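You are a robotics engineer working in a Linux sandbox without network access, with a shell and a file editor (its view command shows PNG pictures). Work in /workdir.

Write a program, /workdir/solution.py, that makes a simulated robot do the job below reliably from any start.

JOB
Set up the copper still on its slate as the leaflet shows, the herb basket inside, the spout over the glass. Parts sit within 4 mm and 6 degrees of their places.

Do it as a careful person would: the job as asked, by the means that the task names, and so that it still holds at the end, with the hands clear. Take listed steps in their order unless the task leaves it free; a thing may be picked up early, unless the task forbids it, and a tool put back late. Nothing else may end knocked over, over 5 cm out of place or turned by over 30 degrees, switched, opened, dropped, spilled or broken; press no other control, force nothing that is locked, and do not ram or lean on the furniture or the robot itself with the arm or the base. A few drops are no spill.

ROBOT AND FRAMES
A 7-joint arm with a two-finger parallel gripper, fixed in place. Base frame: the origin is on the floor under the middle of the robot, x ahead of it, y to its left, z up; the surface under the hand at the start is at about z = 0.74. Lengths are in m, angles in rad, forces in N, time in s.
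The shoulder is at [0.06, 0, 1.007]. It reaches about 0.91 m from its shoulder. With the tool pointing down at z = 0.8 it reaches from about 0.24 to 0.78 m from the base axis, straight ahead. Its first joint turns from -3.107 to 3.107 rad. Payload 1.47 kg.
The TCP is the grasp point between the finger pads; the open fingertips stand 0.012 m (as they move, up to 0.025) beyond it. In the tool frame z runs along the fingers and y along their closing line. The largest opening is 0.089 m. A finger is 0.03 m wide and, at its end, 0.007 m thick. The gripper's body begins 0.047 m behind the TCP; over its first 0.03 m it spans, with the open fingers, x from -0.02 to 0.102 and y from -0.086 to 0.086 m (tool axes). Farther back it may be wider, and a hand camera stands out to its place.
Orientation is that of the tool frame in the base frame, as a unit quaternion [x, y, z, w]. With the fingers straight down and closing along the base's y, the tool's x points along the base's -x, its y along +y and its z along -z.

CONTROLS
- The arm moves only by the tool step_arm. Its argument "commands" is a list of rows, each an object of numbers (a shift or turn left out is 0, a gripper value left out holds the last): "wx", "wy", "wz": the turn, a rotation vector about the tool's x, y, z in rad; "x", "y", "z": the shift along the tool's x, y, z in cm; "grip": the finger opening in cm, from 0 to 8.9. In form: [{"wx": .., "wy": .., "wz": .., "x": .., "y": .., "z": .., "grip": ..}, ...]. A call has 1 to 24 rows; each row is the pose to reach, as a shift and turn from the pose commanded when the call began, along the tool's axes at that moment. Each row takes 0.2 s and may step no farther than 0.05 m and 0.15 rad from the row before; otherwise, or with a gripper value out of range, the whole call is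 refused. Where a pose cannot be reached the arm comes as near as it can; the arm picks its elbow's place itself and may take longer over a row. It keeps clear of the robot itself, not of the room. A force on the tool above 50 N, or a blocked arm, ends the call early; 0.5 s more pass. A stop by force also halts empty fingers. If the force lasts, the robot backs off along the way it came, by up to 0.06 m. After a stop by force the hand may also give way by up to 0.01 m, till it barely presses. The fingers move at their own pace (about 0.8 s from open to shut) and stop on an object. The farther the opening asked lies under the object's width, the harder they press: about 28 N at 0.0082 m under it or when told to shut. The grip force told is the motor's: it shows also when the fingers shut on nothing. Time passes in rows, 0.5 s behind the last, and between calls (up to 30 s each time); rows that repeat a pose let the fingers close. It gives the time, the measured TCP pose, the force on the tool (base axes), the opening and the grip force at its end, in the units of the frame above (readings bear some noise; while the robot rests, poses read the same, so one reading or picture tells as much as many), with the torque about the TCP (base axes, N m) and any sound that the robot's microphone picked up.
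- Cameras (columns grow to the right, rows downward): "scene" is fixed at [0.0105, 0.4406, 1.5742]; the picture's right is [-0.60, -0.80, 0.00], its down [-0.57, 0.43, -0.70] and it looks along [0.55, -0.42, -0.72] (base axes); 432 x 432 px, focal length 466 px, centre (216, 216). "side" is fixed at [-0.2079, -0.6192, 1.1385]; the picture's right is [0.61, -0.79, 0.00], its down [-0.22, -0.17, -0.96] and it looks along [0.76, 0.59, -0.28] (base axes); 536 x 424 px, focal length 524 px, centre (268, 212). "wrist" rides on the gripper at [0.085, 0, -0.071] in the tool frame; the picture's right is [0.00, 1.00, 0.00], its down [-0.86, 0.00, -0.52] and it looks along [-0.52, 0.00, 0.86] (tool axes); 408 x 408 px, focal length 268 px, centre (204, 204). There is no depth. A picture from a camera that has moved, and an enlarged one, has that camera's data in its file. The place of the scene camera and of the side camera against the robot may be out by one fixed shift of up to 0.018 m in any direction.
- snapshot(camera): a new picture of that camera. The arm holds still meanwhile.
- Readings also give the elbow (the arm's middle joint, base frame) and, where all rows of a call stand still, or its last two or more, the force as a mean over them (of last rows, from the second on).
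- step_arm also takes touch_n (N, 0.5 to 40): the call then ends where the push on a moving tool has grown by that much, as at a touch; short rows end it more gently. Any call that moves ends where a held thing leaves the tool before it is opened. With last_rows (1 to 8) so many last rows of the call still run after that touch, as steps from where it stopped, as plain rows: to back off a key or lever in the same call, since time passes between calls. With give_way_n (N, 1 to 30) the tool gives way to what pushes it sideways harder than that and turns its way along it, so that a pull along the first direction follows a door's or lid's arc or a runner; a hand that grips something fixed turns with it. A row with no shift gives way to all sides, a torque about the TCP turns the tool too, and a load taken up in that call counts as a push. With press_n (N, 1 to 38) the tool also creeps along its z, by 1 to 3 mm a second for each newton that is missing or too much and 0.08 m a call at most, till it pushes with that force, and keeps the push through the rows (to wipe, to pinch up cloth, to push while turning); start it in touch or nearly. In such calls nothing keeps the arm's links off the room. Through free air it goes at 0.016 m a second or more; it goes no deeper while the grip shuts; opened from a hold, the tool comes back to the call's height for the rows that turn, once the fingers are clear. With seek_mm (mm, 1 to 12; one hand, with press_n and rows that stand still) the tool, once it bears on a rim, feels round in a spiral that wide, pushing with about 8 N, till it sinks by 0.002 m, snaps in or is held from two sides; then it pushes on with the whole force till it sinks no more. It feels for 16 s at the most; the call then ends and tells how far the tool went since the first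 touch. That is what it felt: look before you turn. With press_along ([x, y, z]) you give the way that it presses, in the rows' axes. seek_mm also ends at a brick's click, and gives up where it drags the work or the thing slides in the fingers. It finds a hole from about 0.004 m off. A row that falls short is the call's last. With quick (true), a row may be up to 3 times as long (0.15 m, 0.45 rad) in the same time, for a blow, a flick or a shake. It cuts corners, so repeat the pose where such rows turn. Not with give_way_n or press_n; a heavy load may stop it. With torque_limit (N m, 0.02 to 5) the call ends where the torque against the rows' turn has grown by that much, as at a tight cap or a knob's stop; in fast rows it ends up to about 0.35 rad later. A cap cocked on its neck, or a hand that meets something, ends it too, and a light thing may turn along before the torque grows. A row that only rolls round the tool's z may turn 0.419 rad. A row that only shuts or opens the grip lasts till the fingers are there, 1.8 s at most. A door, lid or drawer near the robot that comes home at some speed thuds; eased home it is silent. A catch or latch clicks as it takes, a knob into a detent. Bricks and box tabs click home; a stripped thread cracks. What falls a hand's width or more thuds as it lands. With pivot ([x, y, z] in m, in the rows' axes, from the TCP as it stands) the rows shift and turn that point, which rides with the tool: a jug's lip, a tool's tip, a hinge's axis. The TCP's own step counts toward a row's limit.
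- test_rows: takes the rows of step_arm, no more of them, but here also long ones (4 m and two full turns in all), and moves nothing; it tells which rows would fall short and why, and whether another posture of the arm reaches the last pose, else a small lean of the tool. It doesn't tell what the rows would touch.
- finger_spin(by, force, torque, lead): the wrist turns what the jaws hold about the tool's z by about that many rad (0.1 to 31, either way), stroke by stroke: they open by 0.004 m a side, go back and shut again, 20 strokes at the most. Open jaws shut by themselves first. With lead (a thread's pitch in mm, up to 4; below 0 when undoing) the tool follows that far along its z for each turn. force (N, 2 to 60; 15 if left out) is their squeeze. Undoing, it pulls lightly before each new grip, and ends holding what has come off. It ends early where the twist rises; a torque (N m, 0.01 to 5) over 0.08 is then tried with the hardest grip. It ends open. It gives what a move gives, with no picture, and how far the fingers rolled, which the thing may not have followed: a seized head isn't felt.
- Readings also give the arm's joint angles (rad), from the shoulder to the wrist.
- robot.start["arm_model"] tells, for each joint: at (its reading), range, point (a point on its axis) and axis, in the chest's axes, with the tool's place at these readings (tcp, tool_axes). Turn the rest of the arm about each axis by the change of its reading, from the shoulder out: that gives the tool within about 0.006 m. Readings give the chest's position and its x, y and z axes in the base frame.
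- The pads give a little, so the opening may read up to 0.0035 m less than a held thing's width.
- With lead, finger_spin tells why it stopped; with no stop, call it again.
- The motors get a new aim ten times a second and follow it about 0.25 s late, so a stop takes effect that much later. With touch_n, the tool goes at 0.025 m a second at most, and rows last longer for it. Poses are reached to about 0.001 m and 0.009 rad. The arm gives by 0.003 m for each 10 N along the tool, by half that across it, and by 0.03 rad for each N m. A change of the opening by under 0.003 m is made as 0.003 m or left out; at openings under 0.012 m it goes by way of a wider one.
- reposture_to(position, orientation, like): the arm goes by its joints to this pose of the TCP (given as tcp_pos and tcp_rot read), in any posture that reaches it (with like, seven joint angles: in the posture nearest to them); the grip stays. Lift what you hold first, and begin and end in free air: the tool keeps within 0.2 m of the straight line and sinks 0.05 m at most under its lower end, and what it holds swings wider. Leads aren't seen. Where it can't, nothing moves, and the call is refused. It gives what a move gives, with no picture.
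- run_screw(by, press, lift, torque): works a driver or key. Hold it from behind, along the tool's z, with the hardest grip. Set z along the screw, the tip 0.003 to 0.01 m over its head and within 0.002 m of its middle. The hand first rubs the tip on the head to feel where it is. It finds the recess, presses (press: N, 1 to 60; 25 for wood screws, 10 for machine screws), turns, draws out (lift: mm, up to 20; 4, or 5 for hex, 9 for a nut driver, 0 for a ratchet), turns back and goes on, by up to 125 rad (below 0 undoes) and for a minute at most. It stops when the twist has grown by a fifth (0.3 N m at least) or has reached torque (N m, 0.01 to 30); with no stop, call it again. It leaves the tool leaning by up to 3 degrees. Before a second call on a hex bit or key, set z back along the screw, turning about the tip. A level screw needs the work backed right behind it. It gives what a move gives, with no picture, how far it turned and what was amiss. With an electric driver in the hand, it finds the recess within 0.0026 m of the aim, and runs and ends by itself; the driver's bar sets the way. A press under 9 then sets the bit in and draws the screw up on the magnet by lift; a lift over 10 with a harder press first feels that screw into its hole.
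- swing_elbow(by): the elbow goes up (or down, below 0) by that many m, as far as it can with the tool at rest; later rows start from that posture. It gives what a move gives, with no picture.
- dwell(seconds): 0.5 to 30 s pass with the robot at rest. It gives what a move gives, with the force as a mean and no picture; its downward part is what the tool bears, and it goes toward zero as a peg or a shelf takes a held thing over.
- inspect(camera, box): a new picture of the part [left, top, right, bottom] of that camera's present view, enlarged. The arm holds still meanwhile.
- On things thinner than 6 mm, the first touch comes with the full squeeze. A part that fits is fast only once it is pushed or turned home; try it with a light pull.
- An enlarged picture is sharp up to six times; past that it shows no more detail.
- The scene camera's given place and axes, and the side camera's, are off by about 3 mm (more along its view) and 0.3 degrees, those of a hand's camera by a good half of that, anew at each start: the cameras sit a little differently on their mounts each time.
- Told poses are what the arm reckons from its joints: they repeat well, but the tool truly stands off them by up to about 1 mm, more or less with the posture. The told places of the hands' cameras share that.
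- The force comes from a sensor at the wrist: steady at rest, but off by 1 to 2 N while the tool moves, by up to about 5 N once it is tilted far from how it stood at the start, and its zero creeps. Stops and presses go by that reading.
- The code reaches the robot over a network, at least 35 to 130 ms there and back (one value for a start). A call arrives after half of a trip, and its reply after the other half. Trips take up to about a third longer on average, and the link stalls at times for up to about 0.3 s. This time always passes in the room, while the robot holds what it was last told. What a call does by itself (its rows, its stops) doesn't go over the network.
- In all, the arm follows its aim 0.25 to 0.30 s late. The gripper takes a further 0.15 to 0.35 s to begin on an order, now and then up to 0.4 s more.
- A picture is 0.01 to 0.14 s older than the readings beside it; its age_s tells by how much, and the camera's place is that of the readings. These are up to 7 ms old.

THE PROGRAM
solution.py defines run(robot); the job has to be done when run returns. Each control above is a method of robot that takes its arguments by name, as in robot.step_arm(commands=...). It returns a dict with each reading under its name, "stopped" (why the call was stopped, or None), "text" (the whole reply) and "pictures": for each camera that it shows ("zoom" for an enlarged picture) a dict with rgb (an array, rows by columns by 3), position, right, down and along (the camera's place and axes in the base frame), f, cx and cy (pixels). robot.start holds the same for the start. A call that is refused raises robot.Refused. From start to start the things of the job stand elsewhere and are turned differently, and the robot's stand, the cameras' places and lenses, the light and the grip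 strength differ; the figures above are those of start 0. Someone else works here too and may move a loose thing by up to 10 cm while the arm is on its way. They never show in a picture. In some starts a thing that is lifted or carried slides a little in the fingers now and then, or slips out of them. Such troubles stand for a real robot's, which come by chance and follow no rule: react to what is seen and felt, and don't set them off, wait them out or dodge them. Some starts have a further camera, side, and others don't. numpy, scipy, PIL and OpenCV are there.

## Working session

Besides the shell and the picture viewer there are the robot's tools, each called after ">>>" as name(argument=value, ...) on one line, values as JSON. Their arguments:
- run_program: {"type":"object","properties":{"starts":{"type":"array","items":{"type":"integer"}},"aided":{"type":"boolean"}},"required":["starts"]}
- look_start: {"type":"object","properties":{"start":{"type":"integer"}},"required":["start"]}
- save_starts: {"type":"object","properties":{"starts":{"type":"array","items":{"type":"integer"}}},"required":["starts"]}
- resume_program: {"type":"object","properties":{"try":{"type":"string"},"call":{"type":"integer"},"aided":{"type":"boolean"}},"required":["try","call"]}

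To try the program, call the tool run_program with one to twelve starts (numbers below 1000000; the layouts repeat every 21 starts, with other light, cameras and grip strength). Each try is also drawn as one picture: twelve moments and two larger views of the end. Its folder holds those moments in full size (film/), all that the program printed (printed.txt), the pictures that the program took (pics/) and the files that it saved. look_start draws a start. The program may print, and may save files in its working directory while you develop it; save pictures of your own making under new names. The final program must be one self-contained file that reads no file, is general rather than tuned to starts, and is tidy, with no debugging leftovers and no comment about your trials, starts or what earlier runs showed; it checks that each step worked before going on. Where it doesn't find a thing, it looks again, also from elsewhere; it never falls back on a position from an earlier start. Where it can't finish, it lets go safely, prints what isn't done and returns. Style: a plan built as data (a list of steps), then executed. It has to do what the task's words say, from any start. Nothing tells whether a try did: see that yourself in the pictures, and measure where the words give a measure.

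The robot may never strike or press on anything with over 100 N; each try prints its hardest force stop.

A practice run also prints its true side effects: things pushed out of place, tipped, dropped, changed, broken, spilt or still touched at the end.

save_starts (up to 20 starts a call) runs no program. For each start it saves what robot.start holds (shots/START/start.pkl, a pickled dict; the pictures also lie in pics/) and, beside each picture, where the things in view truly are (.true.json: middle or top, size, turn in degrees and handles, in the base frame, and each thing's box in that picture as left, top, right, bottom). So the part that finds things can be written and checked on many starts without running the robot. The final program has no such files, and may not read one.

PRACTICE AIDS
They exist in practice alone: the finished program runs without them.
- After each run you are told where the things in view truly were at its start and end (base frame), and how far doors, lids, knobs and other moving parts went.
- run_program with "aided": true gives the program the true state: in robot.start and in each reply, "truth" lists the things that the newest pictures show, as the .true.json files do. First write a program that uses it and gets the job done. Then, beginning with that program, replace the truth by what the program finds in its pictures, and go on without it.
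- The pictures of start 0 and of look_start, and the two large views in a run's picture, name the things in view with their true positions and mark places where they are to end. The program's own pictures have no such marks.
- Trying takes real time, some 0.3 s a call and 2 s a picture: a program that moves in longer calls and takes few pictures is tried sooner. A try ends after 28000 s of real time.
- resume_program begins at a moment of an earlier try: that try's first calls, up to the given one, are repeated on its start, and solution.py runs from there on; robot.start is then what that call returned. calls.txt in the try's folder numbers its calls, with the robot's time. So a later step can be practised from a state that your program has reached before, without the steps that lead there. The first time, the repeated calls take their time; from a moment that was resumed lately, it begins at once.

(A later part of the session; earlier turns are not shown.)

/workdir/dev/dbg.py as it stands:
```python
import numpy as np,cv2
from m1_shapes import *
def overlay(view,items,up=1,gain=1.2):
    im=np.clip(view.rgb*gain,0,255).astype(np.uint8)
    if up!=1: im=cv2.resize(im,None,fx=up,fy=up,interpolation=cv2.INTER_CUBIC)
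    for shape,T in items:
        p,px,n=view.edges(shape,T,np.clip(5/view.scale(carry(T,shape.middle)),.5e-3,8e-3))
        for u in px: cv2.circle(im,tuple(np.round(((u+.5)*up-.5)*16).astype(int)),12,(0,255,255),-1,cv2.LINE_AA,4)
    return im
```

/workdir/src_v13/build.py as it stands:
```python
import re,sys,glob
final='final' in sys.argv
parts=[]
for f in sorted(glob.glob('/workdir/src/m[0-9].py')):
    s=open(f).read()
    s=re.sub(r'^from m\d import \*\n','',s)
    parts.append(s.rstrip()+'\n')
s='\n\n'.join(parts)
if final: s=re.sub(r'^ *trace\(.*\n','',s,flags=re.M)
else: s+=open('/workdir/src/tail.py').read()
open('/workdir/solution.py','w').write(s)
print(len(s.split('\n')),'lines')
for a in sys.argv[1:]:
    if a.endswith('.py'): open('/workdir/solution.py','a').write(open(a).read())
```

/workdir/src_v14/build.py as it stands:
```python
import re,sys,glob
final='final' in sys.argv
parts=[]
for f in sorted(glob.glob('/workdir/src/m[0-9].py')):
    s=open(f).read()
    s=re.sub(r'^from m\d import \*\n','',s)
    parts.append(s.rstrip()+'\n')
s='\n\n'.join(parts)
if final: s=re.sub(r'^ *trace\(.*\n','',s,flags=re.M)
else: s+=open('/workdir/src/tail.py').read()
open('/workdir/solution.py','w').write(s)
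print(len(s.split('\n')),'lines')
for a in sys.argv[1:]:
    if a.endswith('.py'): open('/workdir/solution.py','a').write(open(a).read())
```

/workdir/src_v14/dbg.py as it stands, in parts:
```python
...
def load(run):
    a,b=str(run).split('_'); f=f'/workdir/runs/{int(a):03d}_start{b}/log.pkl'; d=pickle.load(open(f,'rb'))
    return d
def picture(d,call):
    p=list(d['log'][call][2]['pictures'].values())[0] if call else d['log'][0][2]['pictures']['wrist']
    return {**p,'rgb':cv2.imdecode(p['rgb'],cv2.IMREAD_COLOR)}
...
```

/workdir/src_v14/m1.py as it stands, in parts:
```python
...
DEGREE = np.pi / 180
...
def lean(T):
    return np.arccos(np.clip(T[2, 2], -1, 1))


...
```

```bash
cd /workdir/src; cat m5.py; cat t_fall.py t_fallplan.py h_drop.py dbg.py
```

```text
from m4 import *
# ---------------------------------------------------------------- planning grasps and ways

FAR = 50 * MM
HOVER = 70 * MM
LIFT = 25 * MM
TIGHTEST = 1.5 * MM
GOOD_ENOUGH = 1.1  # a search ends where its cost cannot fall by more


class Grip:
    """A round stretch of a part for the fingers: its width, and the two points (x, z) of its axis
    down to which the pads may reach from above and from below. The axis crosses slanted pads by the
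    corner that leads along it, or, where it lies close over the table, by the corner that trails."""

    def __init__(self, width, low, high, trailing=False):
        self.off_centre = 11.5 * MM if trailing else -9 * MM
        self.width = width * MM
        self.low, self.high = np.insert(np.array([low, high], float), 1, 0, axis=1) * MM
        self.axis = unit(self.high - self.low)
        self.opening = min(self.width + 12 * MM, WIDEST)

    def grasps(self, part, grain):
        """Tool poses that take the part here, so many degrees apart, each with how shallow it is (0 to 3)."""
        axis = part.pose[:3, :3] @ self.axis
        across = unit(np.cross(axis, Z)) if abs(axis[2]) < 0.99 else part.pose[:3, 1]
        ends = (self.low, axis), (self.high, -axis)
        for azimuth, tilt, (end, back) in itertools.product(range(0, 360, grain), range(-75, 76, grain), ends):
            y = turn(axis * azimuth * DEGREE) @ across
            z = turn(y * tilt * DEGREE) @ unit(y * y[2] - Z)
            x = np.cross(y, z)
            if abs(y[2]) < 0.55 and back @ z < 0.6:
                corner = z * fingertip(self.width) - x * 15 * MM * np.sign(back @ x)
                for shallow in range(4):
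                    crossing = z * (fingertip(self.width) - (9 - 2 * shallow) * MM)
                    crossing += x * np.clip(4 * back @ x, -1, 1) * self.off_centre
                    on_pad = crossing + back * ((corner - crossing) @ back - 2 * shallow * MM)
                    yield pose(carry(part.pose, end) - on_pad, np.c_[x, y, z]), shallow


# All but the first grip of a part serve only when it has fallen.
GRIPS = {
    'burner': [Grip(39.7, (0, 10), (0, 14))],
    'glass': [Grip(41.2, (0, 28), (0, 40))],
    'trivet': [Grip(84.3, (0, 41), (0, 53))],
    'boiler': [Grip(50, (0, 68), (0, 75)), Grip(70.6, (0, 0), (0, 8))],
    'basket': [Grip(12, (0, 41), (0, 52)), Grip(41.3, (0, 3), (0, 30))],
    'dome': [Grip(19, (0, 57), (0, 70)), Grip(57.8, (0, 0), (0, 13)), Grip(71.5, (0, 18), (0, 40))],
    'pot': [Grip(56.5, (0, 55), (0, 60))],
    'pipe': [Grip(10, (45, 78.2), (75, 72.3)), Grip(10, (120, 20), (120, 47)),
             Grip(14, (0, 61), (0, 92), trailing=True), Grip(14, (0, 76), (0, 106), trailing=True),
             Grip(10, (120, -18), (120, 12), trailing=True)],
    'thermometer': [Grip(29.7, (0, 21), (0, 29.5)), Grip(5.2, (0, 3), (0, 16))],
}

# The pot's spout and the pipe's socket tell best how these lie in the fingers, so they should face the camera.
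FRONTS = {'pot': X, 'pipe': -X}


@dataclass
class Destination:
    """The poses in which a part may be put down somewhere; on a seat, also its step and its depth."""
    poses: np.ndarray
    step: object = None
    depth: float = 0.0


def ranked(scored):
    """The items of pairs (score, item), the best first."""
    return [item for _, item in sorted(scored, key=lambda pair: -pair[0])]


def gap(body, things, least=FAR):
    """The distance from the body to the nearest of the things, if it is less than least."""
    for thing in things:
        if np.linalg.norm(thing.middle - body.middle) < thing.shape.radius + body.shape.radius + least:
            points = carry(inverse(body.pose) @ thing.pose, thing.shape.points)
            points = points[((points > body.shape.low - least) & (points < body.shape.high + least)).all(1)]
            least = body.shape.distance(points).min(initial=least)
    return least


def effort(tools, opening):
    """How awkward each of the poses is for the arm; endless where the hand would meet the table."""
    T = np.moveaxis(tools, 0, -1)
    twist = wrapped(np.arctan2(T[1, 0] + T[0, 1], T[0, 0] - T[1, 1]) - np.arctan2(T[1, 3], T[0, 3] - SHOULDER[0]))
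    tilt = np.arccos(np.clip(-T[2, 2], -1, 1))
    lowest = T[2, 3] + (hand_corners(round(opening / MM)) @ T[2, :3]).min(0)
    possible = (lowest > TABLE + TIGHTEST) & (abs(twist) < MOST_TWIST) & (tilt < 88 * DEGREE)
    return np.where(possible, (tilt / (20 * DEGREE)) ** 2 + (twist / (110 * DEGREE)) ** 2, np.inf)


def crowding(room):
    return (6 * MM / room) ** 2 if room > TIGHTEST else np.inf


def settled(shape, axes, point):
    """The pose with those axes in which the shape touches the table below the point."""
    T = pose(point - axes @ shape.middle, axes)
    return shifted(T, Z * (TABLE - carry(T, shape.points)[:, 2].min()))


def at_rest(thing):
    """The thing set upright, and on the table, as far as it is nearly so."""
    if lean(thing.pose) > 3 * DEGREE:
        return thing
    T = upright(thing.middle, heading(thing.pose)) @ pose(-thing.shape.middle)
    lowered = settled(thing.shape, T[:3, :3], thing.middle)
    return replace(thing, pose=lowered if abs(lowered[2, 3] - T[2, 3]) < 3 * MM else T)


def alike(T, period):
    """The pose turned about its z axis by all multiples of the period (0: by any turn)."""
    return T @ [upright((0, 0, 0), yaw) for yaw in np.arange(0, FULL_TURN - 1e-6, period or 15 * DEGREE)]


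def nearest_alike(T, goal, period):
    """Of the poses alike to the goal, the one that is the least turn from T."""
    yaw = heading(inverse(goal) @ T)
    return goal @ upright((0, 0, 0), yaw - wrapped(yaw, period) if period else yaw)


class Planner:
    """Finds grasps and ways that the arm can reach and that keep clear of the known things."""

    def __init__(self, arm, things):
        self.arm, self.things = arm, things

    def others(self, name):
        return [thing for thing in self.things.values() if thing.name != name]

    def room(self, tools, opening, things, load=None, least=FAR):
        """The least gap that hand, forearm and load (in the tool's frame) leave; below 0 if out of reach."""
        for tool in tools:
            bodies = [hand(tool, opening), Thing('camera', CAMERA_SHAPE, tool)]
            for body in bodies + ([load.moved(tool)] if load else []):
                least = min(least, body.points[:, 2].min() - TABLE)
                least = gap(body, things, least) if least > 0 else least
            joints = self.arm.solve(tool) if least > 0 else None
            if joints is None:
                return -1.0
            elbow, _, wrist, flange = self.arm.forward(joints)[1][3:]
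            forearm = np.r_[between(elbow, wrist, 0.03), between(wrist, flange, 0.03)]
            clear = [thing.distance(forearm).min() for thing in things] + [forearm[:, 2].min() - TABLE]
            least = min(least, min(clear) - 0.06)
        return least

    def station_room(self, part, grip, tool, rise):
        """The room to come with open fingers, shut them at the tool's pose and rise with the part."""
        others = self.others(part.name)
        least = self.room([tool, shifted(tool, Z * rise)], grip.width, others, least=15 * MM)
        return self.room([backed(tool, d) for d in np.linspace(0, HOVER, 5)], grip.opening, others, least=least)

    @staticmethod
    def fits(part, grip, tool):
        """Whether the hand meets the part with enough of both pads, and with nothing else."""
        pads = [carry(tool, PAD + (0, side * grip.width / 2, fingertip(grip.width))) for side in (-1, 1)]
        bearing = min((part.distance(pad) < 2 * MM).sum() for pad in pads)
        return bearing > 14 and gap(hand(tool, grip.width + 2 * MM), [part]) > 0.1 * MM and all(
            min(gap(body, [part]) for body in (hand(at, grip.opening), Thing('camera', CAMERA_SHAPE, at))) > TIGHTEST
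            for at in (backed(tool, d) for d in np.linspace(0, HOVER, 8)))

    def goal(self, part, grip, grasp, destination, most=np.inf, slack=0.0):
        """The best of the destination's poses for a grasp (the tool in the part's frame), with its cost."""
        best, efforts = None, effort(destination.poses @ grasp, grip.opening)
        for k in efforts.argsort()[:24 if destination.step else 8]:
            if efforts[k] >= most - GOOD_ENOUGH:
                break
            goal = destination.poses[k]
            cost = efforts[k] + crowding(self.station_room(part, grip, goal @ grasp, destination.depth + LIFT) + slack)
            if cost < most:
                best, most = goal, cost
        return best, most

    def grasp(self, part, destination, grain):
        """The best grip and grasp that bring the part to the destination, or None."""
        options = []
        front = part.pose[:3, :3] @ FRONTS.get(part.name, np.zeros(3))
        for rank, grip in enumerate(GRIPS[part.name]):
            tools, shallows = map(np.array, zip(*grip.grasps(part, grain)))
            turned_away = 1 - tools[:, :3, 0] @ front
            costs = effort(tools, grip.opening) + 0.3 * shallows ** 2 + 10 * bool(rank) + 2 * turned_away
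            for cost, tool in zip(costs[costs < np.inf], tools[costs < np.inf]):
                grasp = inverse(part.pose) @ tool
                hope = cost + effort(destination.poses @ grasp, grip.opening).min(initial=np.inf)
                options.append((hope, cost, grip, grasp))
        best, least = None, np.inf
        for hope, cost, grip, grasp in sorted(options, key=lambda option: option[0]):
            if hope >= 0.9 * least - GOOD_ENOUGH:
                break
            crowded = crowding(self.station_room(part, grip, part.pose @ grasp, LIFT))
            if hope + crowded < least and self.fits(part, grip, part.pose @ grasp):
                goal, more = self.goal(part, grip, grasp, destination, least - cost - crowded)
                if goal is not None:
                    best, least = (grip, grasp), cost + crowded + more
        return best

    def free_spot(self, part):
        """A place on the table with room round it and in easy reach."""
        spots = np.array([(x, y, TABLE) for x in np.arange(0.36, 0.7, 0.03) for y in np.arange(-0.42, 0.43, 0.03)])
        room = np.min([thing.distance(spots + Z * 15 * MM) for thing in self.others(part.name)], axis=0)
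        reach = np.linalg.norm((spots - SHOULDER)[:, :2], axis=1)
        cost = -np.minimum(room, 0.14) + 0.2 * abs(reach - 0.5) + 0.05 * np.linalg.norm(spots - part.middle, axis=1)
        return spots[cost.argmin()]

    def hanging(self, part, home):
        """The poses, turned about the socket at home, in which the rest of the part hangs free."""
        poses, points = alike(home, 0), part.shape.points
        outer = points[np.hypot(points[:, 0], points[:, 1]) > 25 * MM]
        return poses[[all(thing.distance(carry(T, outer)).min(initial=FAR) > 15 * MM
                          for thing in self.others(part.name)) for T in poses]]

    def way_out(self, load):
        """The shift that frees a load just taken: straight up, unless something hangs over it."""
        def room(aside):
            path = np.r_[between(np.zeros(3), aside + Z * LIFT, 8 * MM), between(Z * LIFT, Z * 0.1, 10 * MM) + aside]
            tools = [shifted(self.arm.tool, shift) for shift in path]
            return min(gap(body, self.others(load.name), 5 * MM)
                       for tool in tools for body in (load.moved(tool), hand(tool, self.arm.opening)))

        straight = room(np.zeros(3))
        if straight > -2 * MM:
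            return Z * LIFT
        return Z * LIFT + max([np.zeros(3), *circle(8) * 50 * MM], key=room)

    def raised(self, place, height):
        """The station at that height, drawn in till the arm reaches it."""
        place = np.r_[place[:2], height, place[3:]]
        while place[1] > 0.4 and self.arm.solve(tool_at(*place)) is None:
            place[1] -= 0.01
        return place

    def way(self, target, opening, load=None):
        """Poses that go up, over everything with room to spare, and down to the target."""
        room = functools.partial(self.room, opening=opening, things=self.others(load and load.name), load=load)
        pace, spare = (25 * MM, 20 * MM) if load else (40 * MM, 40 * MM)
        start, end = station(self.arm.tool), station(target)
        at_ends = min(TIGHTEST, room([self.arm.tool, target]) - MM)
        low, high = sorted((start[2], end[2]))
        tight = []
        for height in np.r_[np.arange(high, 1.25, 0.015), np.arange(low, high, 0.015)[::-1]]:
            up, over = self.raised(start, height), self.raised(end, height)
            rise, cross, sink = arc(start, up, pace), arc(up, over, pace), arc(over, end, pace)
            if room(rise[-1:] + cross) > spare:
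                way, least = rise + rise[-1:] + cross + cross[-1:] + sink, room(rise + sink)
                if least > at_ends:
                    return way
                tight.append((least, way))
        if not tight:
            raise Mishap('there is no free way')
        return ranked(tight)[0]

    def viewpoints(self, point, distance, mount, twists):
        """For each twist of the hand (in degrees), a free pose from which the camera looks at the point."""
        bearing = np.arctan2(point[1], point[0] - SHOULDER[0])
        for twist in twists:
            for farther, tilt in itertools.product((1, 1.3), (0, 15, 30, 45)):
                axes = tool_at(bearing, 0, 0, twist * DEGREE, tilt_y=-tilt * DEGREE)[:3, :3]
                tool = pose(point - axes @ carry(mount, Z * distance * farther), axes)
                if self.room([tool], WIDEST, self.others(None)) > 42 * MM:
                    yield tool
                    break
from t_plan import *
from scipy.optimize import minimize
S.trace=lambda *a:None
def scene(s,name):
    job=setup(s)
    if not job: return None,None
    for step in PLAN:
        if step.part==name: return job,step
        job.things[step.part].pose=job.goal(step); job.built.append(step.part)
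def fall(job,name,rng):
    p=job.things[name]; sh=p.shape; pts=sh.points[rng.permutation(len(sh.points))[:500]]; com=sh.points.mean(0)
    others=[t for t in job.planner.others(name) if np.linalg.norm(t.middle-p.middle)<t.shape.radius+.3]
    for _ in range(50):
        if name=='pipe':
            sg=rng.choice([-1,1]); T=p.pose@pose((rng.normal(0,.015),-sg*rng.uniform(.0,.04),rng.uniform(.005,.03)),turn(Z*rng.normal(0,.25))@turn(X*sg*rng.uniform(1.1,1.7)))
        else:
            a=rng.uniform(0,7); rest=sh.rests()[rng.integers(1,3)]
            T=shifted(settled(sh,turn(Z*rng.uniform(0,7))@rest[:3,:3],p.middle+rng.uniform(0,.15)*np.array([np.cos(a),np.sin(a),0])),Z*.002)
        w=carry(T,pts)
        if min([w[:,2].min()-TABLE]+[o.distance(w).min() for o in others])>0: break
    c=carry(T,com); P=lambda x:nudged(T,x*[1,1,1,20,20,20]*MM,c)
    def E(x):
        U=P(x); w=carry(U,pts); near=[o for o in others if np.linalg.norm(o.middle-w[0])<o.shape.radius+2*sh.radius]
        pen=sum((np.minimum(d,0)**2).sum() for d in [w[:,2]-TABLE]+[o.distance(w) for o in near])
        return carry(U,com)[2]/MM+pen/MM**2*.5+.002*(x[0]**2+x[1]**2)
    x=np.zeros(6)
    for _ in range(3): x=minimize(E,x,method='Nelder-Mead',options=dict(initial_simplex=x+np.r_[np.zeros((1,6)),np.eye(6)*3],maxfev=500)).x
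    return P(x)
if __name__=='__main__':
    name=sys.argv[1]; out=[]
    for s in sorted(map(int,__import__('os').listdir('../shots'))):
        job,step=scene(s,name)
        if not job or s>20: continue
        for k in range(int(sys.argv[2])):
            T=fall(job,name,np.random.default_rng(s*10+k)); out.append((s,T))
    pickle.dump(out,open(f'/tmp/fall_{name}.pkl','wb')); print([round(lean(T)/DEGREE) for _,T in out])
from t_fall import *
import io,contextlib
def flop(p,g):
    if lean(g)<.05 : return g
    if p.shape.round: return settled(p.shape,g[:3,:3],carry(g,p.shape.middle))
    r=max(p.shape.rests(),key=lambda T:T[2,:3]@g[2,:3]); r=max(alike(inverse(pose(axes=r[:3,:3])),0),key=lambda T:np.trace(T[:3,:3]@g[:3,:3])); return settled(p.shape,r[:3,:3].T,carry(g,p.shape.middle))
def plan(job,step):
    p=job.things[step.part]; out='%3.0f r%.2f'%(lean(p.pose)/DEGREE,np.hypot(*(p.middle-SHOULDER)[:2])); t=time.time()
    for _ in range(5):
        try: grip,grasp=job.choose(step)
        except Mishap: out+=' NONE '+str({k:round(gap(p,[v])*1000) for k,v in job.things.items() if v is not p and gap(p,[v])<.03}); break
        job.grip=grip; load=p.moved(inverse(p.pose@grasp)); dest,goal=next((d,g) for d in job.destinations(step) for g in [job.planner.goal(load,grip,grasp,d,slack=MM)[0]] if g is not None)
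        out+=' g%d>%s'%(GRIPS[p.name].index(grip),'seat' if dest.step is step else 'hang' if dest.step else '%.0f'%(lean(goal)/DEGREE))
        if dest.step is step: break
        p.pose=flop(p,goal)
    return out+' %.0fs'%(time.time()-t)
if __name__=='__main__':
    name=sys.argv[1]; cases=pickle.load(open(f'/tmp/fall_{name}.pkl','rb')); k,m=int(sys.argv[2]),int(sys.argv[3]); only=list(map(int,sys.argv[4:]))
    for i,(s,T) in [c for c in enumerate(cases) if not only or c[0] in only][k::m]:
        job,step=scene(s,name); job.things[name].pose=T; job.things[name]=at_rest(job.things[name]); print('%2d s%-2d'%(i,s),plan(job,step),flush=True)

# ======== practice harness: lets each part fall once
_DROP = 'basket thermometer dome'.split()
_pick = Job.pick; _dropped = set()
def _pick2(s, step):
    _pick(s, step)
    if step.part in _DROP and step.part not in _dropped:
        _dropped.add(step.part)
        rng = np.random.default_rng(int(abs(s.robot.start['tcp_pos'][0]) * 1e4) + len(_dropped) + int(s.lens['f'] * 100))
        for _ in range(30):
            a, tilt, h = rng.uniform(0, 7), rng.uniform(35, 65) * DEGREE, rng.uniform(.0, .03)
            T = nudged(s.arm.tool, np.r_[0, 0, h, tilt * np.cos(a), tilt * np.sin(a), 0], s.arm.tool[:3, 3])
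            up = shifted(s.arm.tool, Z * h)
            if s.planner.room(line(up, T, .01), WIDEST, s.planner.others(step.part), s.load) > 5 * MM: break
        else: T = up
        back = s.arm.tool
        s.arm.move(line(s.arm.tool, up, .01) + line(up, T, .01))
        s.arm.set_opening(WIDEST); s.arm.rest(); s.arm.move(line(s.arm.tool, shifted(up, Z * .04), .01)); s.arm.set_opening(0.001)
        raise Mishap('DROPPED at %.0f deg, %.0f mm' % (tilt / DEGREE, h / MM))
Job.pick = _pick2
_do = Job.do
def _do2(s, step):
    try: _do(s, step)
    except Mishap as e:
        if step.part not in ('burner', 'glass', 'basket'): raise
        print('GAVE UP', step.part); s.load = None; s.arm.set_opening(WIDEST)
Job.do = _do2
GOES = 6
import sys,pickle,glob; sys.path[:0]=['/workdir','/workdir/dev']
import solution as S; from solution import *
from mont import mont
def load(run):
    a,b=str(run).split('_'); f=f'/workdir/runs/{int(a):03d}_start{b}/log.pkl'; d=pickle.load(open(f,'rb'))
    return d
def picture(d,call):
    p=list(d['log'][call][2]['pictures'].values())[0] if call else d['log'][0][2]['pictures']['wrist']
    return {**p,'rgb':cv2.imdecode(p['rgb'],cv2.IMREAD_COLOR)}
def tone_of(d):
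    vs=[]
    for c,(n,kw,rep) in enumerate(d['log']):
        if n=='snapshot' and len(vs)<10:
            p=picture(d,c); vs.append(View(p,pose(p['position'],np.c_[p['right'],p['down'],p['along']]),[]))
    return table_tone(vs)
def view_of(d,t):
    things={k:Thing(k,SHAPES[k],T.copy()) for k,T in t['poses'].items()}
    return View(picture(d,t['call']),t['camera'],[hand(t['tool'],t['opening']),*things.values()]),things
def overlay(view,things,up=1,gain=1.15):
    im=np.clip(view.rgb*gain,0,255).astype(np.uint8)
    if up!=1: im=cv2.resize(im,None,fx=up,fy=up,interpolation=cv2.INTER_CUBIC)
    for th in things:
        p,px,n=view.edges(th,np.clip(8/view.scale(th.middle),1e-3,6e-3))
        w=view.edge_terms(th,th.middle,.5e-3)[2]
        for u,k in zip(px,w): cv2.circle(im,tuple(np.round(((u+.5)*up-.5)*16).astype(int)),16,(0,255,255) if k>.4 else (255,0,255),-1,cv2.LINE_AA,4)
    return im
def study_of(d,call,what='study'):
    t=[t for t in d['trace'] if t['call']==call and t['what']==what][0]
    things=[Thing(k,SHAPES[k],T.copy()) for k,T in t['poses'].items()]
    return t,[View(picture(d,c),cam,[hand(tool,op),*things]) for c,cam,tool,op in t['views']]
if __name__=='__main__':
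    d=load(sys.argv[1]); ims=[];lab=[]
    for c in map(int,sys.argv[2:]):
        ts=[t for t in d['trace'] if t['call']==c]
        if not ts: ims.append(picture(d,c)['rgb']); lab.append(str(c)); continue
        t=ts[0]; v,th=view_of(d,t)
        ims.append(overlay(v,[th[n].moved(t['motion']) for n in t['names']])); lab.append('%d %s %.2f'%(c,t['what'],t['share']))
    mont(ims,'/workdir/pics/m.png',min(3,len(ims)) if len(ims)<10 else 4,1,lab)
```

```bash
cd /workdir/src; cp ../final_v14.py ../solution.py; python build.py >/dev/null; python brief.py 22_54 | tail -60 | cut -c1-170; cat tail.py | head -70
```

```text
== 022_start54
112 measure trivet 0.77 d [-0.42 1.03 0. ] r [0. 0. 0.03] err [-3.31 4.92 0. ] yaw -0.4 tilt 0.0/0
119 measure trivet 0.68 d [0.33 0.13 0. ] r [0. 0. 0.12] err [-2.98 5.05 0. ] yaw -0.3 tilt 0.0/0
123 load trivet 0.72 d [-0.11 -0.38 0.24] r [0. 0.08 0.12] err [-2.85 4.97 -0.34] yaw 0.6 tilt 0.1/0
129 load trivet 0.65 d [ 0.07 -0.02 -0.05] r [ 0.01 0.03 -0. ] err [1. 5.29 0.12] yaw 0.3 tilt 0.2/0
132 load trivet 0.62 d [ 0.13 -0.02 -0.06] r [-0. 0.09 0.02] err [ 0.41 5.43 -0.42] yaw -0.2 tilt 0.1/0
140 measure trivet 0.63 d [0.12 0.17 0. ] r [ 0. 0. -0.26] err [-0.01 6.01 0. ] yaw -0.3 tilt 0.0/0
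163 measure trivet 0.72 d [ 0.56 -0.23 0. ] r [ 0. 0. -0.01] err [-0.02 5.98 0. ] yaw -0.2 tilt 0.0/0
STOP 184 step_arm stopped in row 4: the held thing left the tool
184 MISHAP basket 0.00 stopped in row 4: the held thing left the tool tcp [665.8 304.6 830.7] w 0.0 true [0.665, 0.305, 0.767] 0
208 find basket 0.34 err [ 0.73 -0.29 0.53] yaw -0.0 tilt 0/0
220 gripped basket 11.90 station [26.77 0.68 0.81 1.47 -0.17 0.27]
STOP 256 step_arm stopped in row 7: the held thing left the tool
SOUND 256 thud
256 MISHAP dome 0.00 stopped in row 7: the held thing left the tool tcp [ 701.5 -344.6 1009.9] w 7.6 true [0.809, -0.416, 0.768] 123
280 find dome 0.32 err [ 0.01 -0.5 -0.75] yaw -0.0 tilt 123/123
293 gripped dome 58.30 station [-28.82 0.81 0.8 -22.35 11.99 -25.52]
301 lowered dome -3.19
328 find dome 0.43 err [ 0.36 -0.32 -0.58] yaw 0.0 tilt 123/123
341 gripped dome 71.60 station [-50.57 0.56 0.78 -76.46 29.13 6.74]
374 find dome 0.48 err [-0.05 -0.66 0.29] yaw -0.0 tilt 76/76
386 gripped dome 19.10 station [-49.18 0.55 0.8 8.22 -2.25 14.88]
STOP 390 step_arm stopped in row 5: the held thing left the tool
390 MISHAP dome 0.00 stopped in row 5: the held thing left the tool tcp [ 411.9 -413.4 861.7] w 7.6 true [0.389, -0.384, 0.776] 0
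414 find dome 0.51 err [ 0.33 -0.1 -0.06] yaw 0.0 tilt 0/0
426 gripped dome 19.10 station [-49.3 0.51 0.82 2.53 0. 0. ]
STOP 430 step_arm stopped in row 6: the held thing left the tool
430 MISHAP dome 0.00 stopped in row 6: the held thing left the tool tcp [ 389.4 -383.8 978.9] w 6.5 true [0.435, -0.329, 0.771] 119
466 measure dome 0.47 d [-0.11 -0.17 0.17] r [ 0.05 -0.04 -0.26] err [ 0.4 -0.28 -0.41] yaw 0.0 tilt 122.5/123
STOP 471 step_arm stopped in row 10: the held thing left the tool
471 MISHAP dome 0.00 stopped in row 10: the held thing left the tool tcp [ 416.8 -379.9 826. ] w 45.7 true [0.387, -0.352, 0.773] 101
604 measure dome 0.35 d [-0.11 0.51 -0.15] r [ 0.08 0.04 -0.32] err [ 0.34 0.71 -0.74] yaw 0.0 tilt 122.6/123
606 MISHAP dome 0.00 the dome is not between the fingers tcp [ 366.3 -322.8 859.8] w 69.8 true [0.37, -0.33, 0.768] 123
642 measure dome 0.46 d [ 0.3 -0.08 -0.04] r [0.08 0.04 0.02] err [ 0.47 -0.03 -0.38] yaw -0.0 tilt 122.5/123

# ======== development only
import pickle as _pickle, time as _time, traceback as _tb
np.set_printoptions(precision=2, suppress=True, linewidth=170)
_NAMES = {'burner': 'spirit burner', 'glass': 'collecting glass', 'trivet': 'iron trivet', 'boiler': 'copper boiler', 'basket': 'herb basket', 'dome': 'onion dome', 'pot': 'cooling pot', 'pipe': 'swan neck pipe', 'thermometer': 'thermometer', 'slate': 'slate still base', 'holder': 'pipe holder', 'leaflet': 'copper still leaflet'}
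_LOG = []; _TRUTH = {}; _TRACE = []
_OUT = [None]
def _say(*a):
    print(*a, file=_OUT[0], flush=True)
def _true_pose(name, t):
    s = SHAPES[name]; R = turn(Z * t['yaw'] * DEGREE); c = np.array(t['centre'])
    off = {'pot': (.018, 0), 'pipe': (.06, 0), 'holder': (.085, 0), 'trivet': (0, .0033)}.get(name, (0, 0))
    p = c - R @ np.r_[off, 0]; p[2] = t['foot_top_z'][0]
    return pose(p, R)
def _true_middle(name):
    s = SHAPES[name]; return np.r_[{'pot': (.018, 0), 'pipe': (.06, 0), 'holder': (.085, 0), 'trivet': (0, .0033), 'leaflet': s.middle[:2]}.get(name, (0, 0)), s.middle[2]]
_look = Job.look
def _look2(s, *a, **k):
    v = _look(s, *a, **k); v.call = len(_LOG) - 1; v.opening = s.arm.opening; return v
Job.look = _look2
class _Rec:
    def __init__(s, robot):
        s.r = robot; s.start = robot.start; s.Refused = robot.Refused; s.keep('start', {}, robot.start)
    def keep(s, name, kw, rep):
        for t in rep.get('truth') or []: _TRUTH[t['name']] = t
        rep = dict(rep)
        if rep.get('pictures'): rep['pictures'] = {k: {**v, 'rgb': cv2.imencode('.png', np.asarray(v['rgb'], np.uint8))[1]} for k, v in rep['pictures'].items()}
        _LOG.append((name, kw, rep))
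        if rep.get('stopped') and 'touch_n' not in kw: _say('   STOP', len(_LOG) - 1, name, rep['stopped'])
        if rep.get('heard'): _say('   SOUND', len(_LOG) - 1, rep['heard'])
    def __getattr__(s, name):
        def call(**kw):
            rep = getattr(s.r, name)(**kw); s.keep(name, kw, rep); return rep
        return call
def trace(what, names, view, motion, share, job):
    out = ''
    if what == 'find':
        t = _TRUTH.get(_NAMES[names[0]]); best = max(motion, key=lambda p: p[0])[1]
        out = 'all %s leans %s' % (np.array([r[0] for r in motion]), [round(lean(r[1].pose) / DEGREE) for r in motion])
        if t: out += ' err %s yaw %.1f tilt %.0f/%s' % ((carry(best.pose, _true_middle(names[0])) - t['centre']) / MM, wrapped(heading(best.pose) - t['yaw'] * DEGREE, best.shape.period or 1e-9) / DEGREE, lean(best.pose) / DEGREE, t['tilt'])
        motion = None
    elif what in ('study', 'seek'):
        t = _TRUTH.get(_NAMES[names[0]]); views, a, b = motion; motion = None
        out = 'true %s %s ' % (np.array(t['centre']) / MM, t['tilt']) + (str(a / MM) if what == 'study' else ' '.join('%.2f %s' % (s, p[:2] / MM) for s, p in a))
        _TRACE.append(dict(call=len(_LOG) - 1, what=what, names=names, truth=t, tone=job.tone, point=a, more=[h.pose for h in b] if what == 'study' else b, views=[(v.call, v.camera, v.screens[0].pose, v.opening) for v in views], poses={k: v.pose.copy() for k, v in job.things.items()}))
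    else: th = job.things.get(names[0])
    if what in ('measure', 'load'):
        new = motion @ th.pose; R = job.arm.tool[:3, :3] if what == 'load' else np.eye(3)
        out = 'd %s r %s' % ((new[:3, 3] - th.pose[:3, 3]) @ R / MM, turn_vector(motion[:3, :3]) @ R / DEGREE)
        t = _TRUTH.get(_NAMES[names[0]])
        if t: out += ' err %s yaw %.1f tilt %.1f/%s' % ((carry(new, _true_middle(names[0])) - t['centre']) / MM, wrapped(heading(new) - t['yaw'] * DEGREE, th.shape.period or 1e-9) / DEGREE, lean(new) / DEGREE, t['tilt'])
    elif what == 'calibrate': out = '%s %s' % (motion[:3, 3] / MM, turn_vector(motion[:3, :3]) / DEGREE)
    elif what == 'gripped': share *= 1000; out = 'station %s' % (station(job.arm.tool) / [DEGREE, 1, 1, DEGREE, DEGREE, DEGREE])
    elif motion is not None: out = str(motion)
    if what == 'MISHAP': t = _TRUTH.get(_NAMES[names[0]], {}); out += ' tcp %s w %.1f true %s %s' % (job.arm.tool[:3, 3] * 1000, job.arm.opening * 1000, t.get('centre'), t.get('tilt'))
    _say('%3d %-9s %-12s %.2f %s' % (len(_LOG) - 1, what, names[0] + '+' * (len(names) > 1), share, out))
    if view is not None: _TRACE.append(dict(call=view.call, what=what, truth=_TRUTH.get(_NAMES[names[0]]), names=list(names), camera=view.camera, motion=motion, share=share, poses={k: v.pose.copy() for k, v in job.things.items()}, tool=job.arm.tool, opening=job.arm.opening))
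_run = run
def run(robot):
    t0 = _time.process_time(); _OUT[0] = open('trace.txt', 'w')
    try: _run(_Rec(robot))
    except Exception: _say(_tb.format_exc()); print(_tb.format_exc().splitlines()[-1])
    finally:
        print('calls', len(_LOG), 'cpu %.0f' % (_time.process_time() - t0), 'sim %.0f' % max(r[2].get('time', 0) for r in _LOG))
        _pickle.dump(dict(log=_LOG, trace=_TRACE), open('log.pkl', 'wb'))
```

View /workdir/pics/m.png

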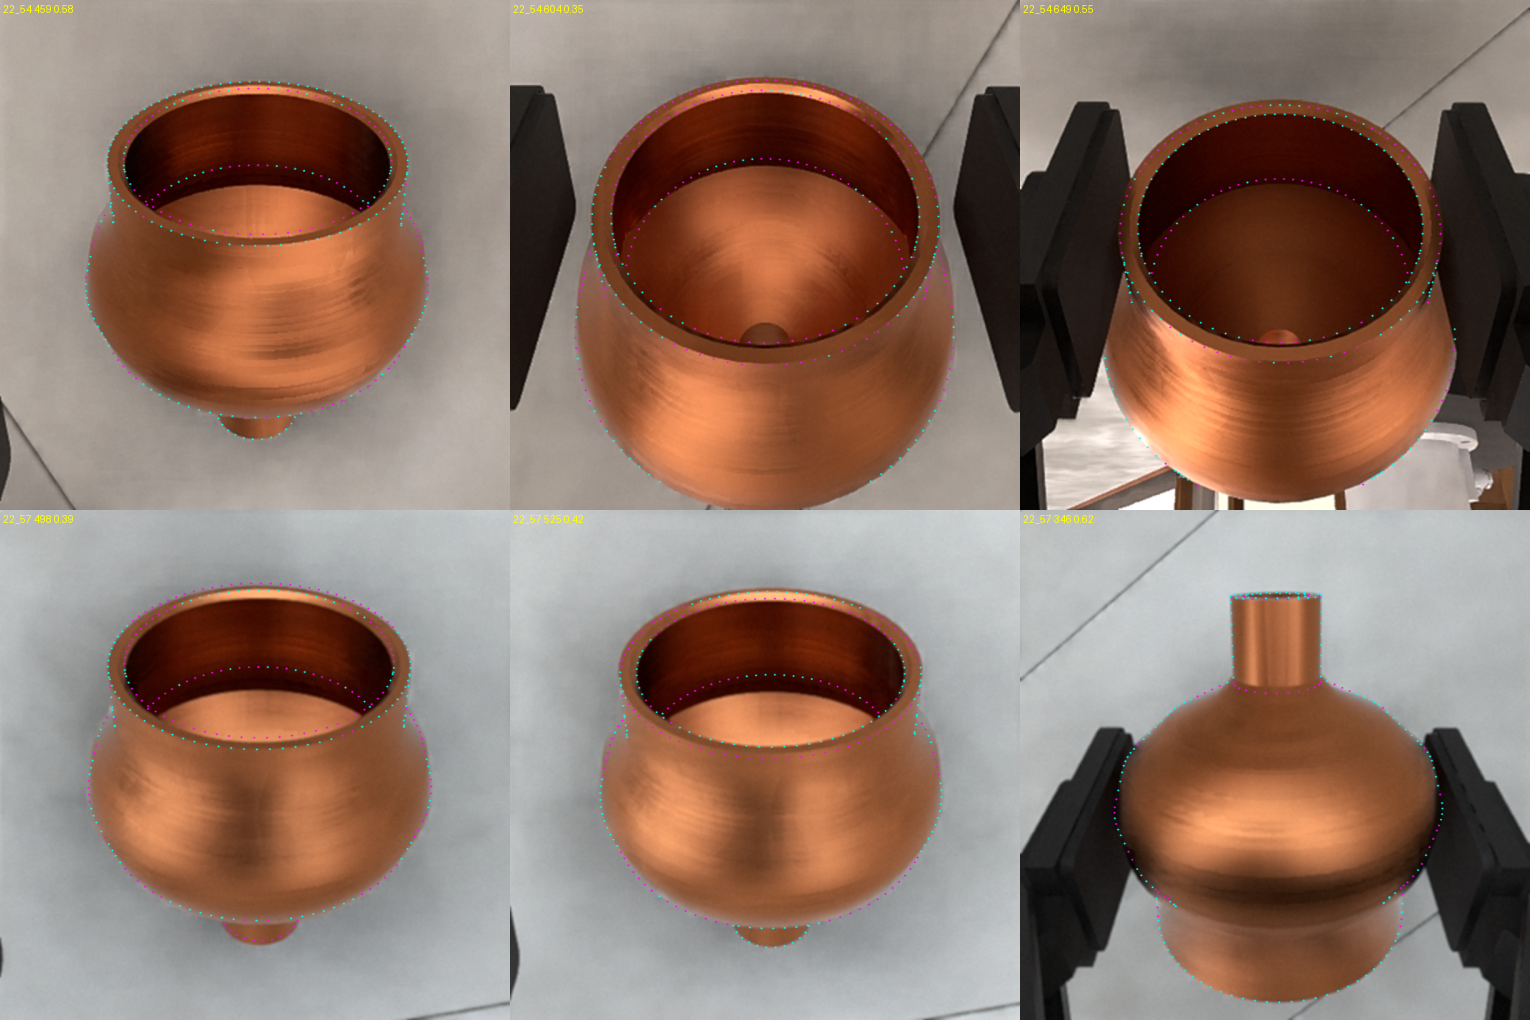

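```bash
cd /workdir/src; cat m4.py; cat t_prof.py | head -60
```

```text
from m3 import *
# ---------------------------------------------------------------- measuring in pictures

EDGE_CONTRAST = 0.03
EDGE_NOISE = 0.6 * MM
BY_CHANCE = 0.25
BATCH = 100
REACHES = np.array([2.0, 1.3, 0.8, 0.5, 0.5]) * MM

# Log tones against the table's (brightness, red over green, green over blue) and their spreads.
COLOURS = {
    'brass': ((-0.50, 0.13, 0.35), (0.40, 0.07, 0.14)),
    'copper': ((-0.65, 0.37, 0.28), (0.45, 0.13, 0.10)),
    'wood': ((-0.88, 0.21, 0.18), (0.25, 0.07, 0.07)),
    'glass': ((-0.26, -0.08, 0.062), (0.22, 0.04, 0.032)),
    'herb': ((-0.63, -0.09, 0.19), (0.25, 0.05, 0.09)),
    'iron': ((-0.88, 0.0, 0.0), (0.28, 0.035, 0.035)),
    'slate': ((-0.80, -0.01, -0.04), (0.22, 0.04, 0.04)),
    'steel': ((-0.15, 0.0, 0.0), (0.45, 0.04, 0.04)),
    'pale': ((0.05, 0.01, 0.02), (0.40, 0.04, 0.05)),
    'paper': ((-0.10, 0.02, 0.03), (0.25, 0.04, 0.04)),
    'red': ((-0.30, 0.30, 0.02), (0.50, 0.30, 0.10)),
}


def sample(image, pixels):
    pixels = pixels.astype(np.float32)
    return cv2.remap(image, pixels[..., 0], pixels[..., 1], cv2.INTER_LINEAR)


class View:
    """A picture of the hand's camera, with the things that may stand in its way."""

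    def __init__(self, picture, camera, screens):
        self.rgb = np.asarray(picture['rgb'])
        self.camera, self.screens = camera, screens
        self.f = picture['f']
        self.centre = np.array([picture['cx'], picture['cy']]) - 0.5
        self.size = np.array(self.rgb.shape[1::-1])
        self.tone = cv2.GaussianBlur(np.log(self.rgb.astype(np.float32) + 25), (0, 0), 0.7)
        self.edge_fields = {}

    @property
    def eye(self):
        return self.camera[:3, 3]

    def project(self, points):
        local = (points - self.eye) @ self.camera[:3, :3]
        return self.centre + self.f * local[..., :2] / np.maximum(local[..., 2:], 1e-3)

    def scale(self, point):
        """Pixels to the metre at the point."""
        return self.f / max((point - self.eye) @ self.camera[:3, 2], 0.02)

    def shows(self, thing, points):
        """Which of a thing's points lie in the picture, hidden by no other thing."""
        pixels = self.project(points)
        shown = ((pixels > 4) & (pixels < self.size - 5)).all(1)
        for screen in self.screens:
            if screen.name != thing.name and shown.any():
                shown[shown] = ~screen.hides(points[shown], self.eye)
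        return shown

    def edges(self, thing, spacing, marks_only=False):
        """The thing's edges as they should show: points, their pixels and the normals there."""
        points, directions = thing.shape.edges(carry(inverse(thing.pose), self.eye), spacing, marks_only)
        points, directions = carry(thing.pose, points), directions @ thing.pose[:3, :3].T
        shown = self.shows(thing, points)
        points, directions = points[shown], directions[shown]
        pixels = self.project(points)
        along = unit(self.project(points + directions * 0.1 * MM) - pixels)
        return points, pixels, along[:, ::-1] * [1, -1]

    def likeness(self, colour, table_tone):
        """How well each pixel suits the colour, from 0 to 1; 'detail' is steel that is rich in edges."""
        if colour == 'detail':
            edges = cv2.GaussianBlur(np.linalg.norm(self.edge_field(0), axis=-1), (0, 0), 2)
            return self.likeness('steel', table_tone) * edges ** 2
        red, green, blue = np.moveaxis(self.tone - table_tone, -1, 0)
        mean, spread = COLOURS[colour]
        off = (np.dstack([(red + green + blue) / 3, red - green, green - blue]) - mean) / spread
        return np.exp(-0.25 * (off ** 2).sum(-1)).astype(np.float32)

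    def edge_field(self, blur):
        """Edge strength (0 to 1) times the cosine and the sine of twice the edge's direction."""
        blur = round(max(blur, 0.5) * 2) / 2
        if blur not in self.edge_fields:
            gx, gy = (cv2.Sobel(self.tone, cv2.CV_32F, *order, scale=1 / 8) for order in ((1, 0), (0, 1)))
            xx, yy, xy = (gx * gx).sum(-1), (gy * gy).sum(-1), (gx * gy).sum(-1)
            both = np.dstack([xx - yy, 2 * xy]) / (xx + yy + EDGE_CONTRAST ** 2)[..., None]
            both = cv2.GaussianBlur(both, (0, 0), blur) * np.hypot(1, blur / 1.2)
            both /= np.hypot(1, np.linalg.norm(both, axis=-1, keepdims=True))
            self.edge_fields[blur] = both.astype(np.float32)
        return self.edge_fields[blur]

    def edge_offsets(self, pixels, normals, reach):
        """For each pixel, how far along its normal the picture's edge lies, and how clear it is."""
        steps = np.arange(-reach - 1.5, reach + 1.6, 0.5)
        along = normals[:, ::-1] * [1, -1]
        across = pixels[:, None] + steps[None, :, None] * normals[:, None]
        tones = sum(sample(self.tone, across + k * along[:, None]) for k in (-2, -1, 0, 1, 2)) / 5
        slope, steps = np.linalg.norm(tones[:, 2:] - tones[:, :-2], axis=-1), steps[2:-2]
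        left, middle, right = slope[:, :-2], slope[:, 1:-1], slope[:, 2:]
        clear = middle ** 2 / (middle ** 2 + EDGE_CONTRAST ** 2)
        merit = np.where((middle >= left) & (middle > right), clear, 0)
        merit = merit * np.sqrt(middle) * np.exp(-0.5 * (steps / (0.5 * reach)) ** 2)
        best = np.arange(len(pixels)), merit.argmax(1)
        bend = np.maximum(2 * middle[best] - left[best] - right[best], 1e-6)
        offsets = steps[best[1]] + np.clip(0.25 * (right[best] - left[best]) / bend, -0.5, 0.5)
        return offsets, np.where(merit[best] > 0, clear[best], 0)

    def edge_terms(self, thing, pivot, reach):
        """Linear terms of a fit: rows by twist about the pivot, misses (in metres) and weights."""
        scale = self.scale(thing.middle)
        points, pixels, normals = self.edges(thing, np.clip(8 / scale, 1 * MM, 6 * MM))
        if not len(points):
            return np.zeros((0, 6)), np.zeros(0), np.zeros(0)
        reach = max(reach * scale, 2.0)
        offsets, clear = self.edge_offsets(pixels, normals, reach)
        moves = [self.project(points + axis * 1e-5) - pixels for axis in (X, Y, Z)]
        pull = np.stack([(move * normals).sum(1) for move in moves], 1) / (1e-5 * scale)
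        weights = clear * np.maximum(1 - (offsets / reach) ** 2, 0) ** 2
        return np.c_[pull, np.cross(points - pivot, pull)], offsets / scale, weights


# A twist is a shift and a turn (six numbers); a motion is the matrix that moves a pose by it.

def shift_by(vector):
    return np.r_[vector, 0, 0, 0]


def turn_by(vector):
    return np.r_[0, 0, 0, vector]


def motion_of(twist, pivot):
    return nudged(np.eye(4), twist, pivot)


def twist_grid(*ranges):
    """All sums of the given twists: each range is (twist, how many times either way)."""
    counts = np.array(list(itertools.product(*(range(-n, n + 1) for _, n in ranges))), float)
    return counts @ np.array([twist for twist, _ in ranges])


def doubled(normals):
    return np.c_[normals[:, 0] ** 2 - normals[:, 1] ** 2, 2 * normals[:, 0] * normals[:, 1]]


def displaced(points, twists, pivot):
    """The points as each of the twists moves them."""
    turns = Rotation.from_rotvec(twists[:, 3:]).as_matrix()
    return (points - pivot) @ turns.transpose(0, 2, 1) + (pivot + twists[:, None, :3])


def agreement(things, views, twists, pivot, grain, by_chance=BY_CHANCE):
    """For each twist, how well it lays the things' edges on those of the views."""
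    total = -1e-3 * np.linalg.norm(twists, axis=1)
    for view, thing in itertools.product(views, things):
        points, _, normals = view.edges(thing, min(thing.shape.radius / 12, 4 * grain))
        field = view.edge_field(0.6 * grain * view.scale(pivot))
        for first in range(0, len(twists) if len(points) else 0, BATCH):
            some = slice(first, first + BATCH)
            seen = sample(field, view.project(displaced(points, twists[some], pivot)))
            total[some] += (seen * doubled(normals)).sum((1, 2)) - by_chance * len(points)
    return total


def search(things, views, twists, pivot, grain):
    """The motion of the twist that agrees best with the views."""
    return motion_of(twists[agreement(things, views, twists, pivot, grain).argmax()], pivot)


def best_spin(thing, views, doubt=1e-5):
    """The motion about its own axis that best explains the legs, spout or needle of a round thing.

    Each degree of it has to explain so many (doubt) more points of their edges."""
    shape = thing.shape
    if not (shape.round and shape.period):
        return np.eye(4)
    angles = wrapped(np.arange(0, shape.period, 4 * DEGREE), shape.period)
    motions = [motion_of(turn_by(thing.pose[:3, 2] * angle), thing.pose[:3, 3]) for angle in angles]
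    total = -doubt * abs(angles) / DEGREE
    for view, (k, motion) in itertools.product(views, enumerate(motions)):
        scale = view.scale(thing.middle)
        _, pixels, normals = view.edges(thing.moved(motion), 4 / scale, marks_only=True)
        if len(pixels):
            seen = sample(view.edge_field(0.02 * shape.radius * scale), pixels[None])[0]
            total[k] += ((seen * doubled(normals)).sum(1) - BY_CHANCE).sum()
    return motions[total.argmax()]


def least_squares(rows, misses, weights, amounts):
    """Improves the amounts, each of which is likely to lie within 1 of zero."""
    weighted = rows.T * weights / EDGE_NOISE ** 2
    return amounts + np.linalg.solve(weighted @ rows + np.eye(len(amounts)), weighted @ misses - amounts)


def refine(things, views, freedom, pivot, start=np.eye(4)):
    """Fits the things as one body. freedom lists twists, each as large as that error is likely.

    Gives their motion and the share of their edges that the pictures confirm."""
    if not views:
        return start, 0.0
    freedom, amounts, motion = np.array(freedom), np.zeros(len(freedom)), start
    pivot = carry(start, pivot)
    for reach in REACHES:
        terms = [view.edge_terms(thing.moved(motion), pivot, reach) for view in views for thing in things]
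        rows, misses, weights = (np.concatenate(column) for column in zip(*terms))
        if len(weights) < 15:
            return start, 0.0
        amounts = least_squares(rows @ freedom.T, misses, weights, amounts)
        motion = motion_of(amounts @ freedom, pivot) @ start
    return motion, weights.mean() / things[0].shape.clarity


def on_table(shift, angle):
    """The freedom of something that stands on a level surface."""
    return [shift_by(X * shift), shift_by(Y * shift), turn_by(Z * angle)]


def any_way(shift, angle):
    return [shift_by(axis * shift) for axis in (X, Y, Z)] + [turn_by(axis * angle) for axis in (X, Y, Z)]


def sighted(thing, view):
    """The thing as it seems to stand to a camera that may sit amiss, and the share of its edges seen."""
    pivot, ray = thing.middle, unit(thing.middle - view.eye)
    twists = twist_grid((shift_by(X * MM), 7), (shift_by(Y * MM), 7), (shift_by(ray * 2 * MM), 5),
                        (turn_by(Z * 0.5 * DEGREE), 2))
    motion = search([thing], [view], twists, pivot, MM)
    for _ in range(2):
        motion, share = refine([thing], [view], any_way(3 * MM, 0.3 * DEGREE), pivot, motion)
    return thing.moved(motion), share


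def calibrate(first, sightings):
    """Finds a standing thing's pose and the camera's error on its mount, from views of several sides.

    Each sighting is a view and the thing as it seems to stand in that view."""
    own, spread = np.array(on_table(10 * MM, 2 * DEGREE)), np.r_[2 * MM, 2 * MM, 5 * MM, [0.2 * DEGREE] * 3]
    terms = []
    for view, thing in sightings:
        rows, misses, weights = view.edge_terms(thing, view.eye, 0)
        motion, axes = thing.pose @ inverse(first.pose), view.camera[:3, :3]
        misses += rows @ np.r_[carry(motion, view.eye) - view.eye, turn_vector(motion[:3, :3])]
        by_mount = -np.c_[rows[:, :3] @ axes, rows[:, 3:] @ axes] * spread
        rows[:, 3:] += np.cross(view.eye - first.middle, rows[:, :3])
        terms.append((np.c_[rows @ own.T, by_mount], misses, weights * 0.05))  # a view errs as a whole
    amounts = least_squares(*(np.concatenate(column) for column in zip(*terms)), np.zeros(9))
    return motion_of(amounts[:3] @ own, first.middle) @ first.pose, motion_of(amounts[3:] * spread, np.zeros(3))
from dbg import *
Lp=sum([pickle.load(open(f'../runs/00{i}_start0/log.pkl','rb')) for i in (4,5,6)],[])
ims=[]
for n in ('cooling pot','collecting glass'):
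    for l in Lp:
        if l['tag']==n+' profile': print(n,l['pic']['f']); ims.append(cv2.resize(np.asarray(l['pic']['rgb'],np.uint8)[100:424,100:436],None,fx=1.8,fy=1.8,interpolation=cv2.INTER_CUBIC))
mont(ims[-4:],'../pics/m.png',2)
```

```bash
cd /workdir/src; cat > t_dome.py <<'E'
from dbg import *
import os
def gather():
    out=[]
    for r in sorted(glob.glob('../runs/02[02]_start*')):
        if not os.path.exists(r+'/log.pkl'): continue
        d=pickle.load(open(r+'/log.pkl','rb')); n=0
        for t in d['trace']:
            if t['what'] in('measure','load') and t['names']==['dome'] and t['share']>.3:
                T=t['motion']@t['poses']['dome']
                if lean(T)<.1:
                    n+=1
                    if n>1: continue
                out.append((r[8:],t['call'],picture(d,t['call']),t['camera'],t['tool'],t['opening'],T,t['poses']))
    return out
if __name__=='__main__':
    o=gather(); pickle.dump(o,open('/tmp/dome_views.pkl','wb')); print(len(o),[round(lean(x[6])/DEGREE) for x in o])
E
python t_dome.py; nproc; free -g
```

```text
92 [0, 123, 123, 123, 76, 76, 76, 78, 0, 0, 123, 123, 122, 77, 76, 76, 77, 0, 122, 122, 122, 122, 122, 0, 0, 123, 123, 123, 0, 0, 0, 0, 0, 0, 0, 0, 123, 123, 123, 76, 123, 123, 123, 77, 76, 77, 78, 123, 122, 123, 123, 123, 122, 76, 123, 123, 122, 76, 123, 123, 123, 122, 122, 76, 0, 0, 0, 123, 123, 123, 76, 123, 123, 123, 123, 123, 76, 123, 123, 123, 76, 123, 123, 122, 77, 123, 123, 123, 122, 122, 76, 0]
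2
               total        used        free      shared  buff/cache   available
Mem:               3           0           2           0           0           3
Swap:              0           0           0
```

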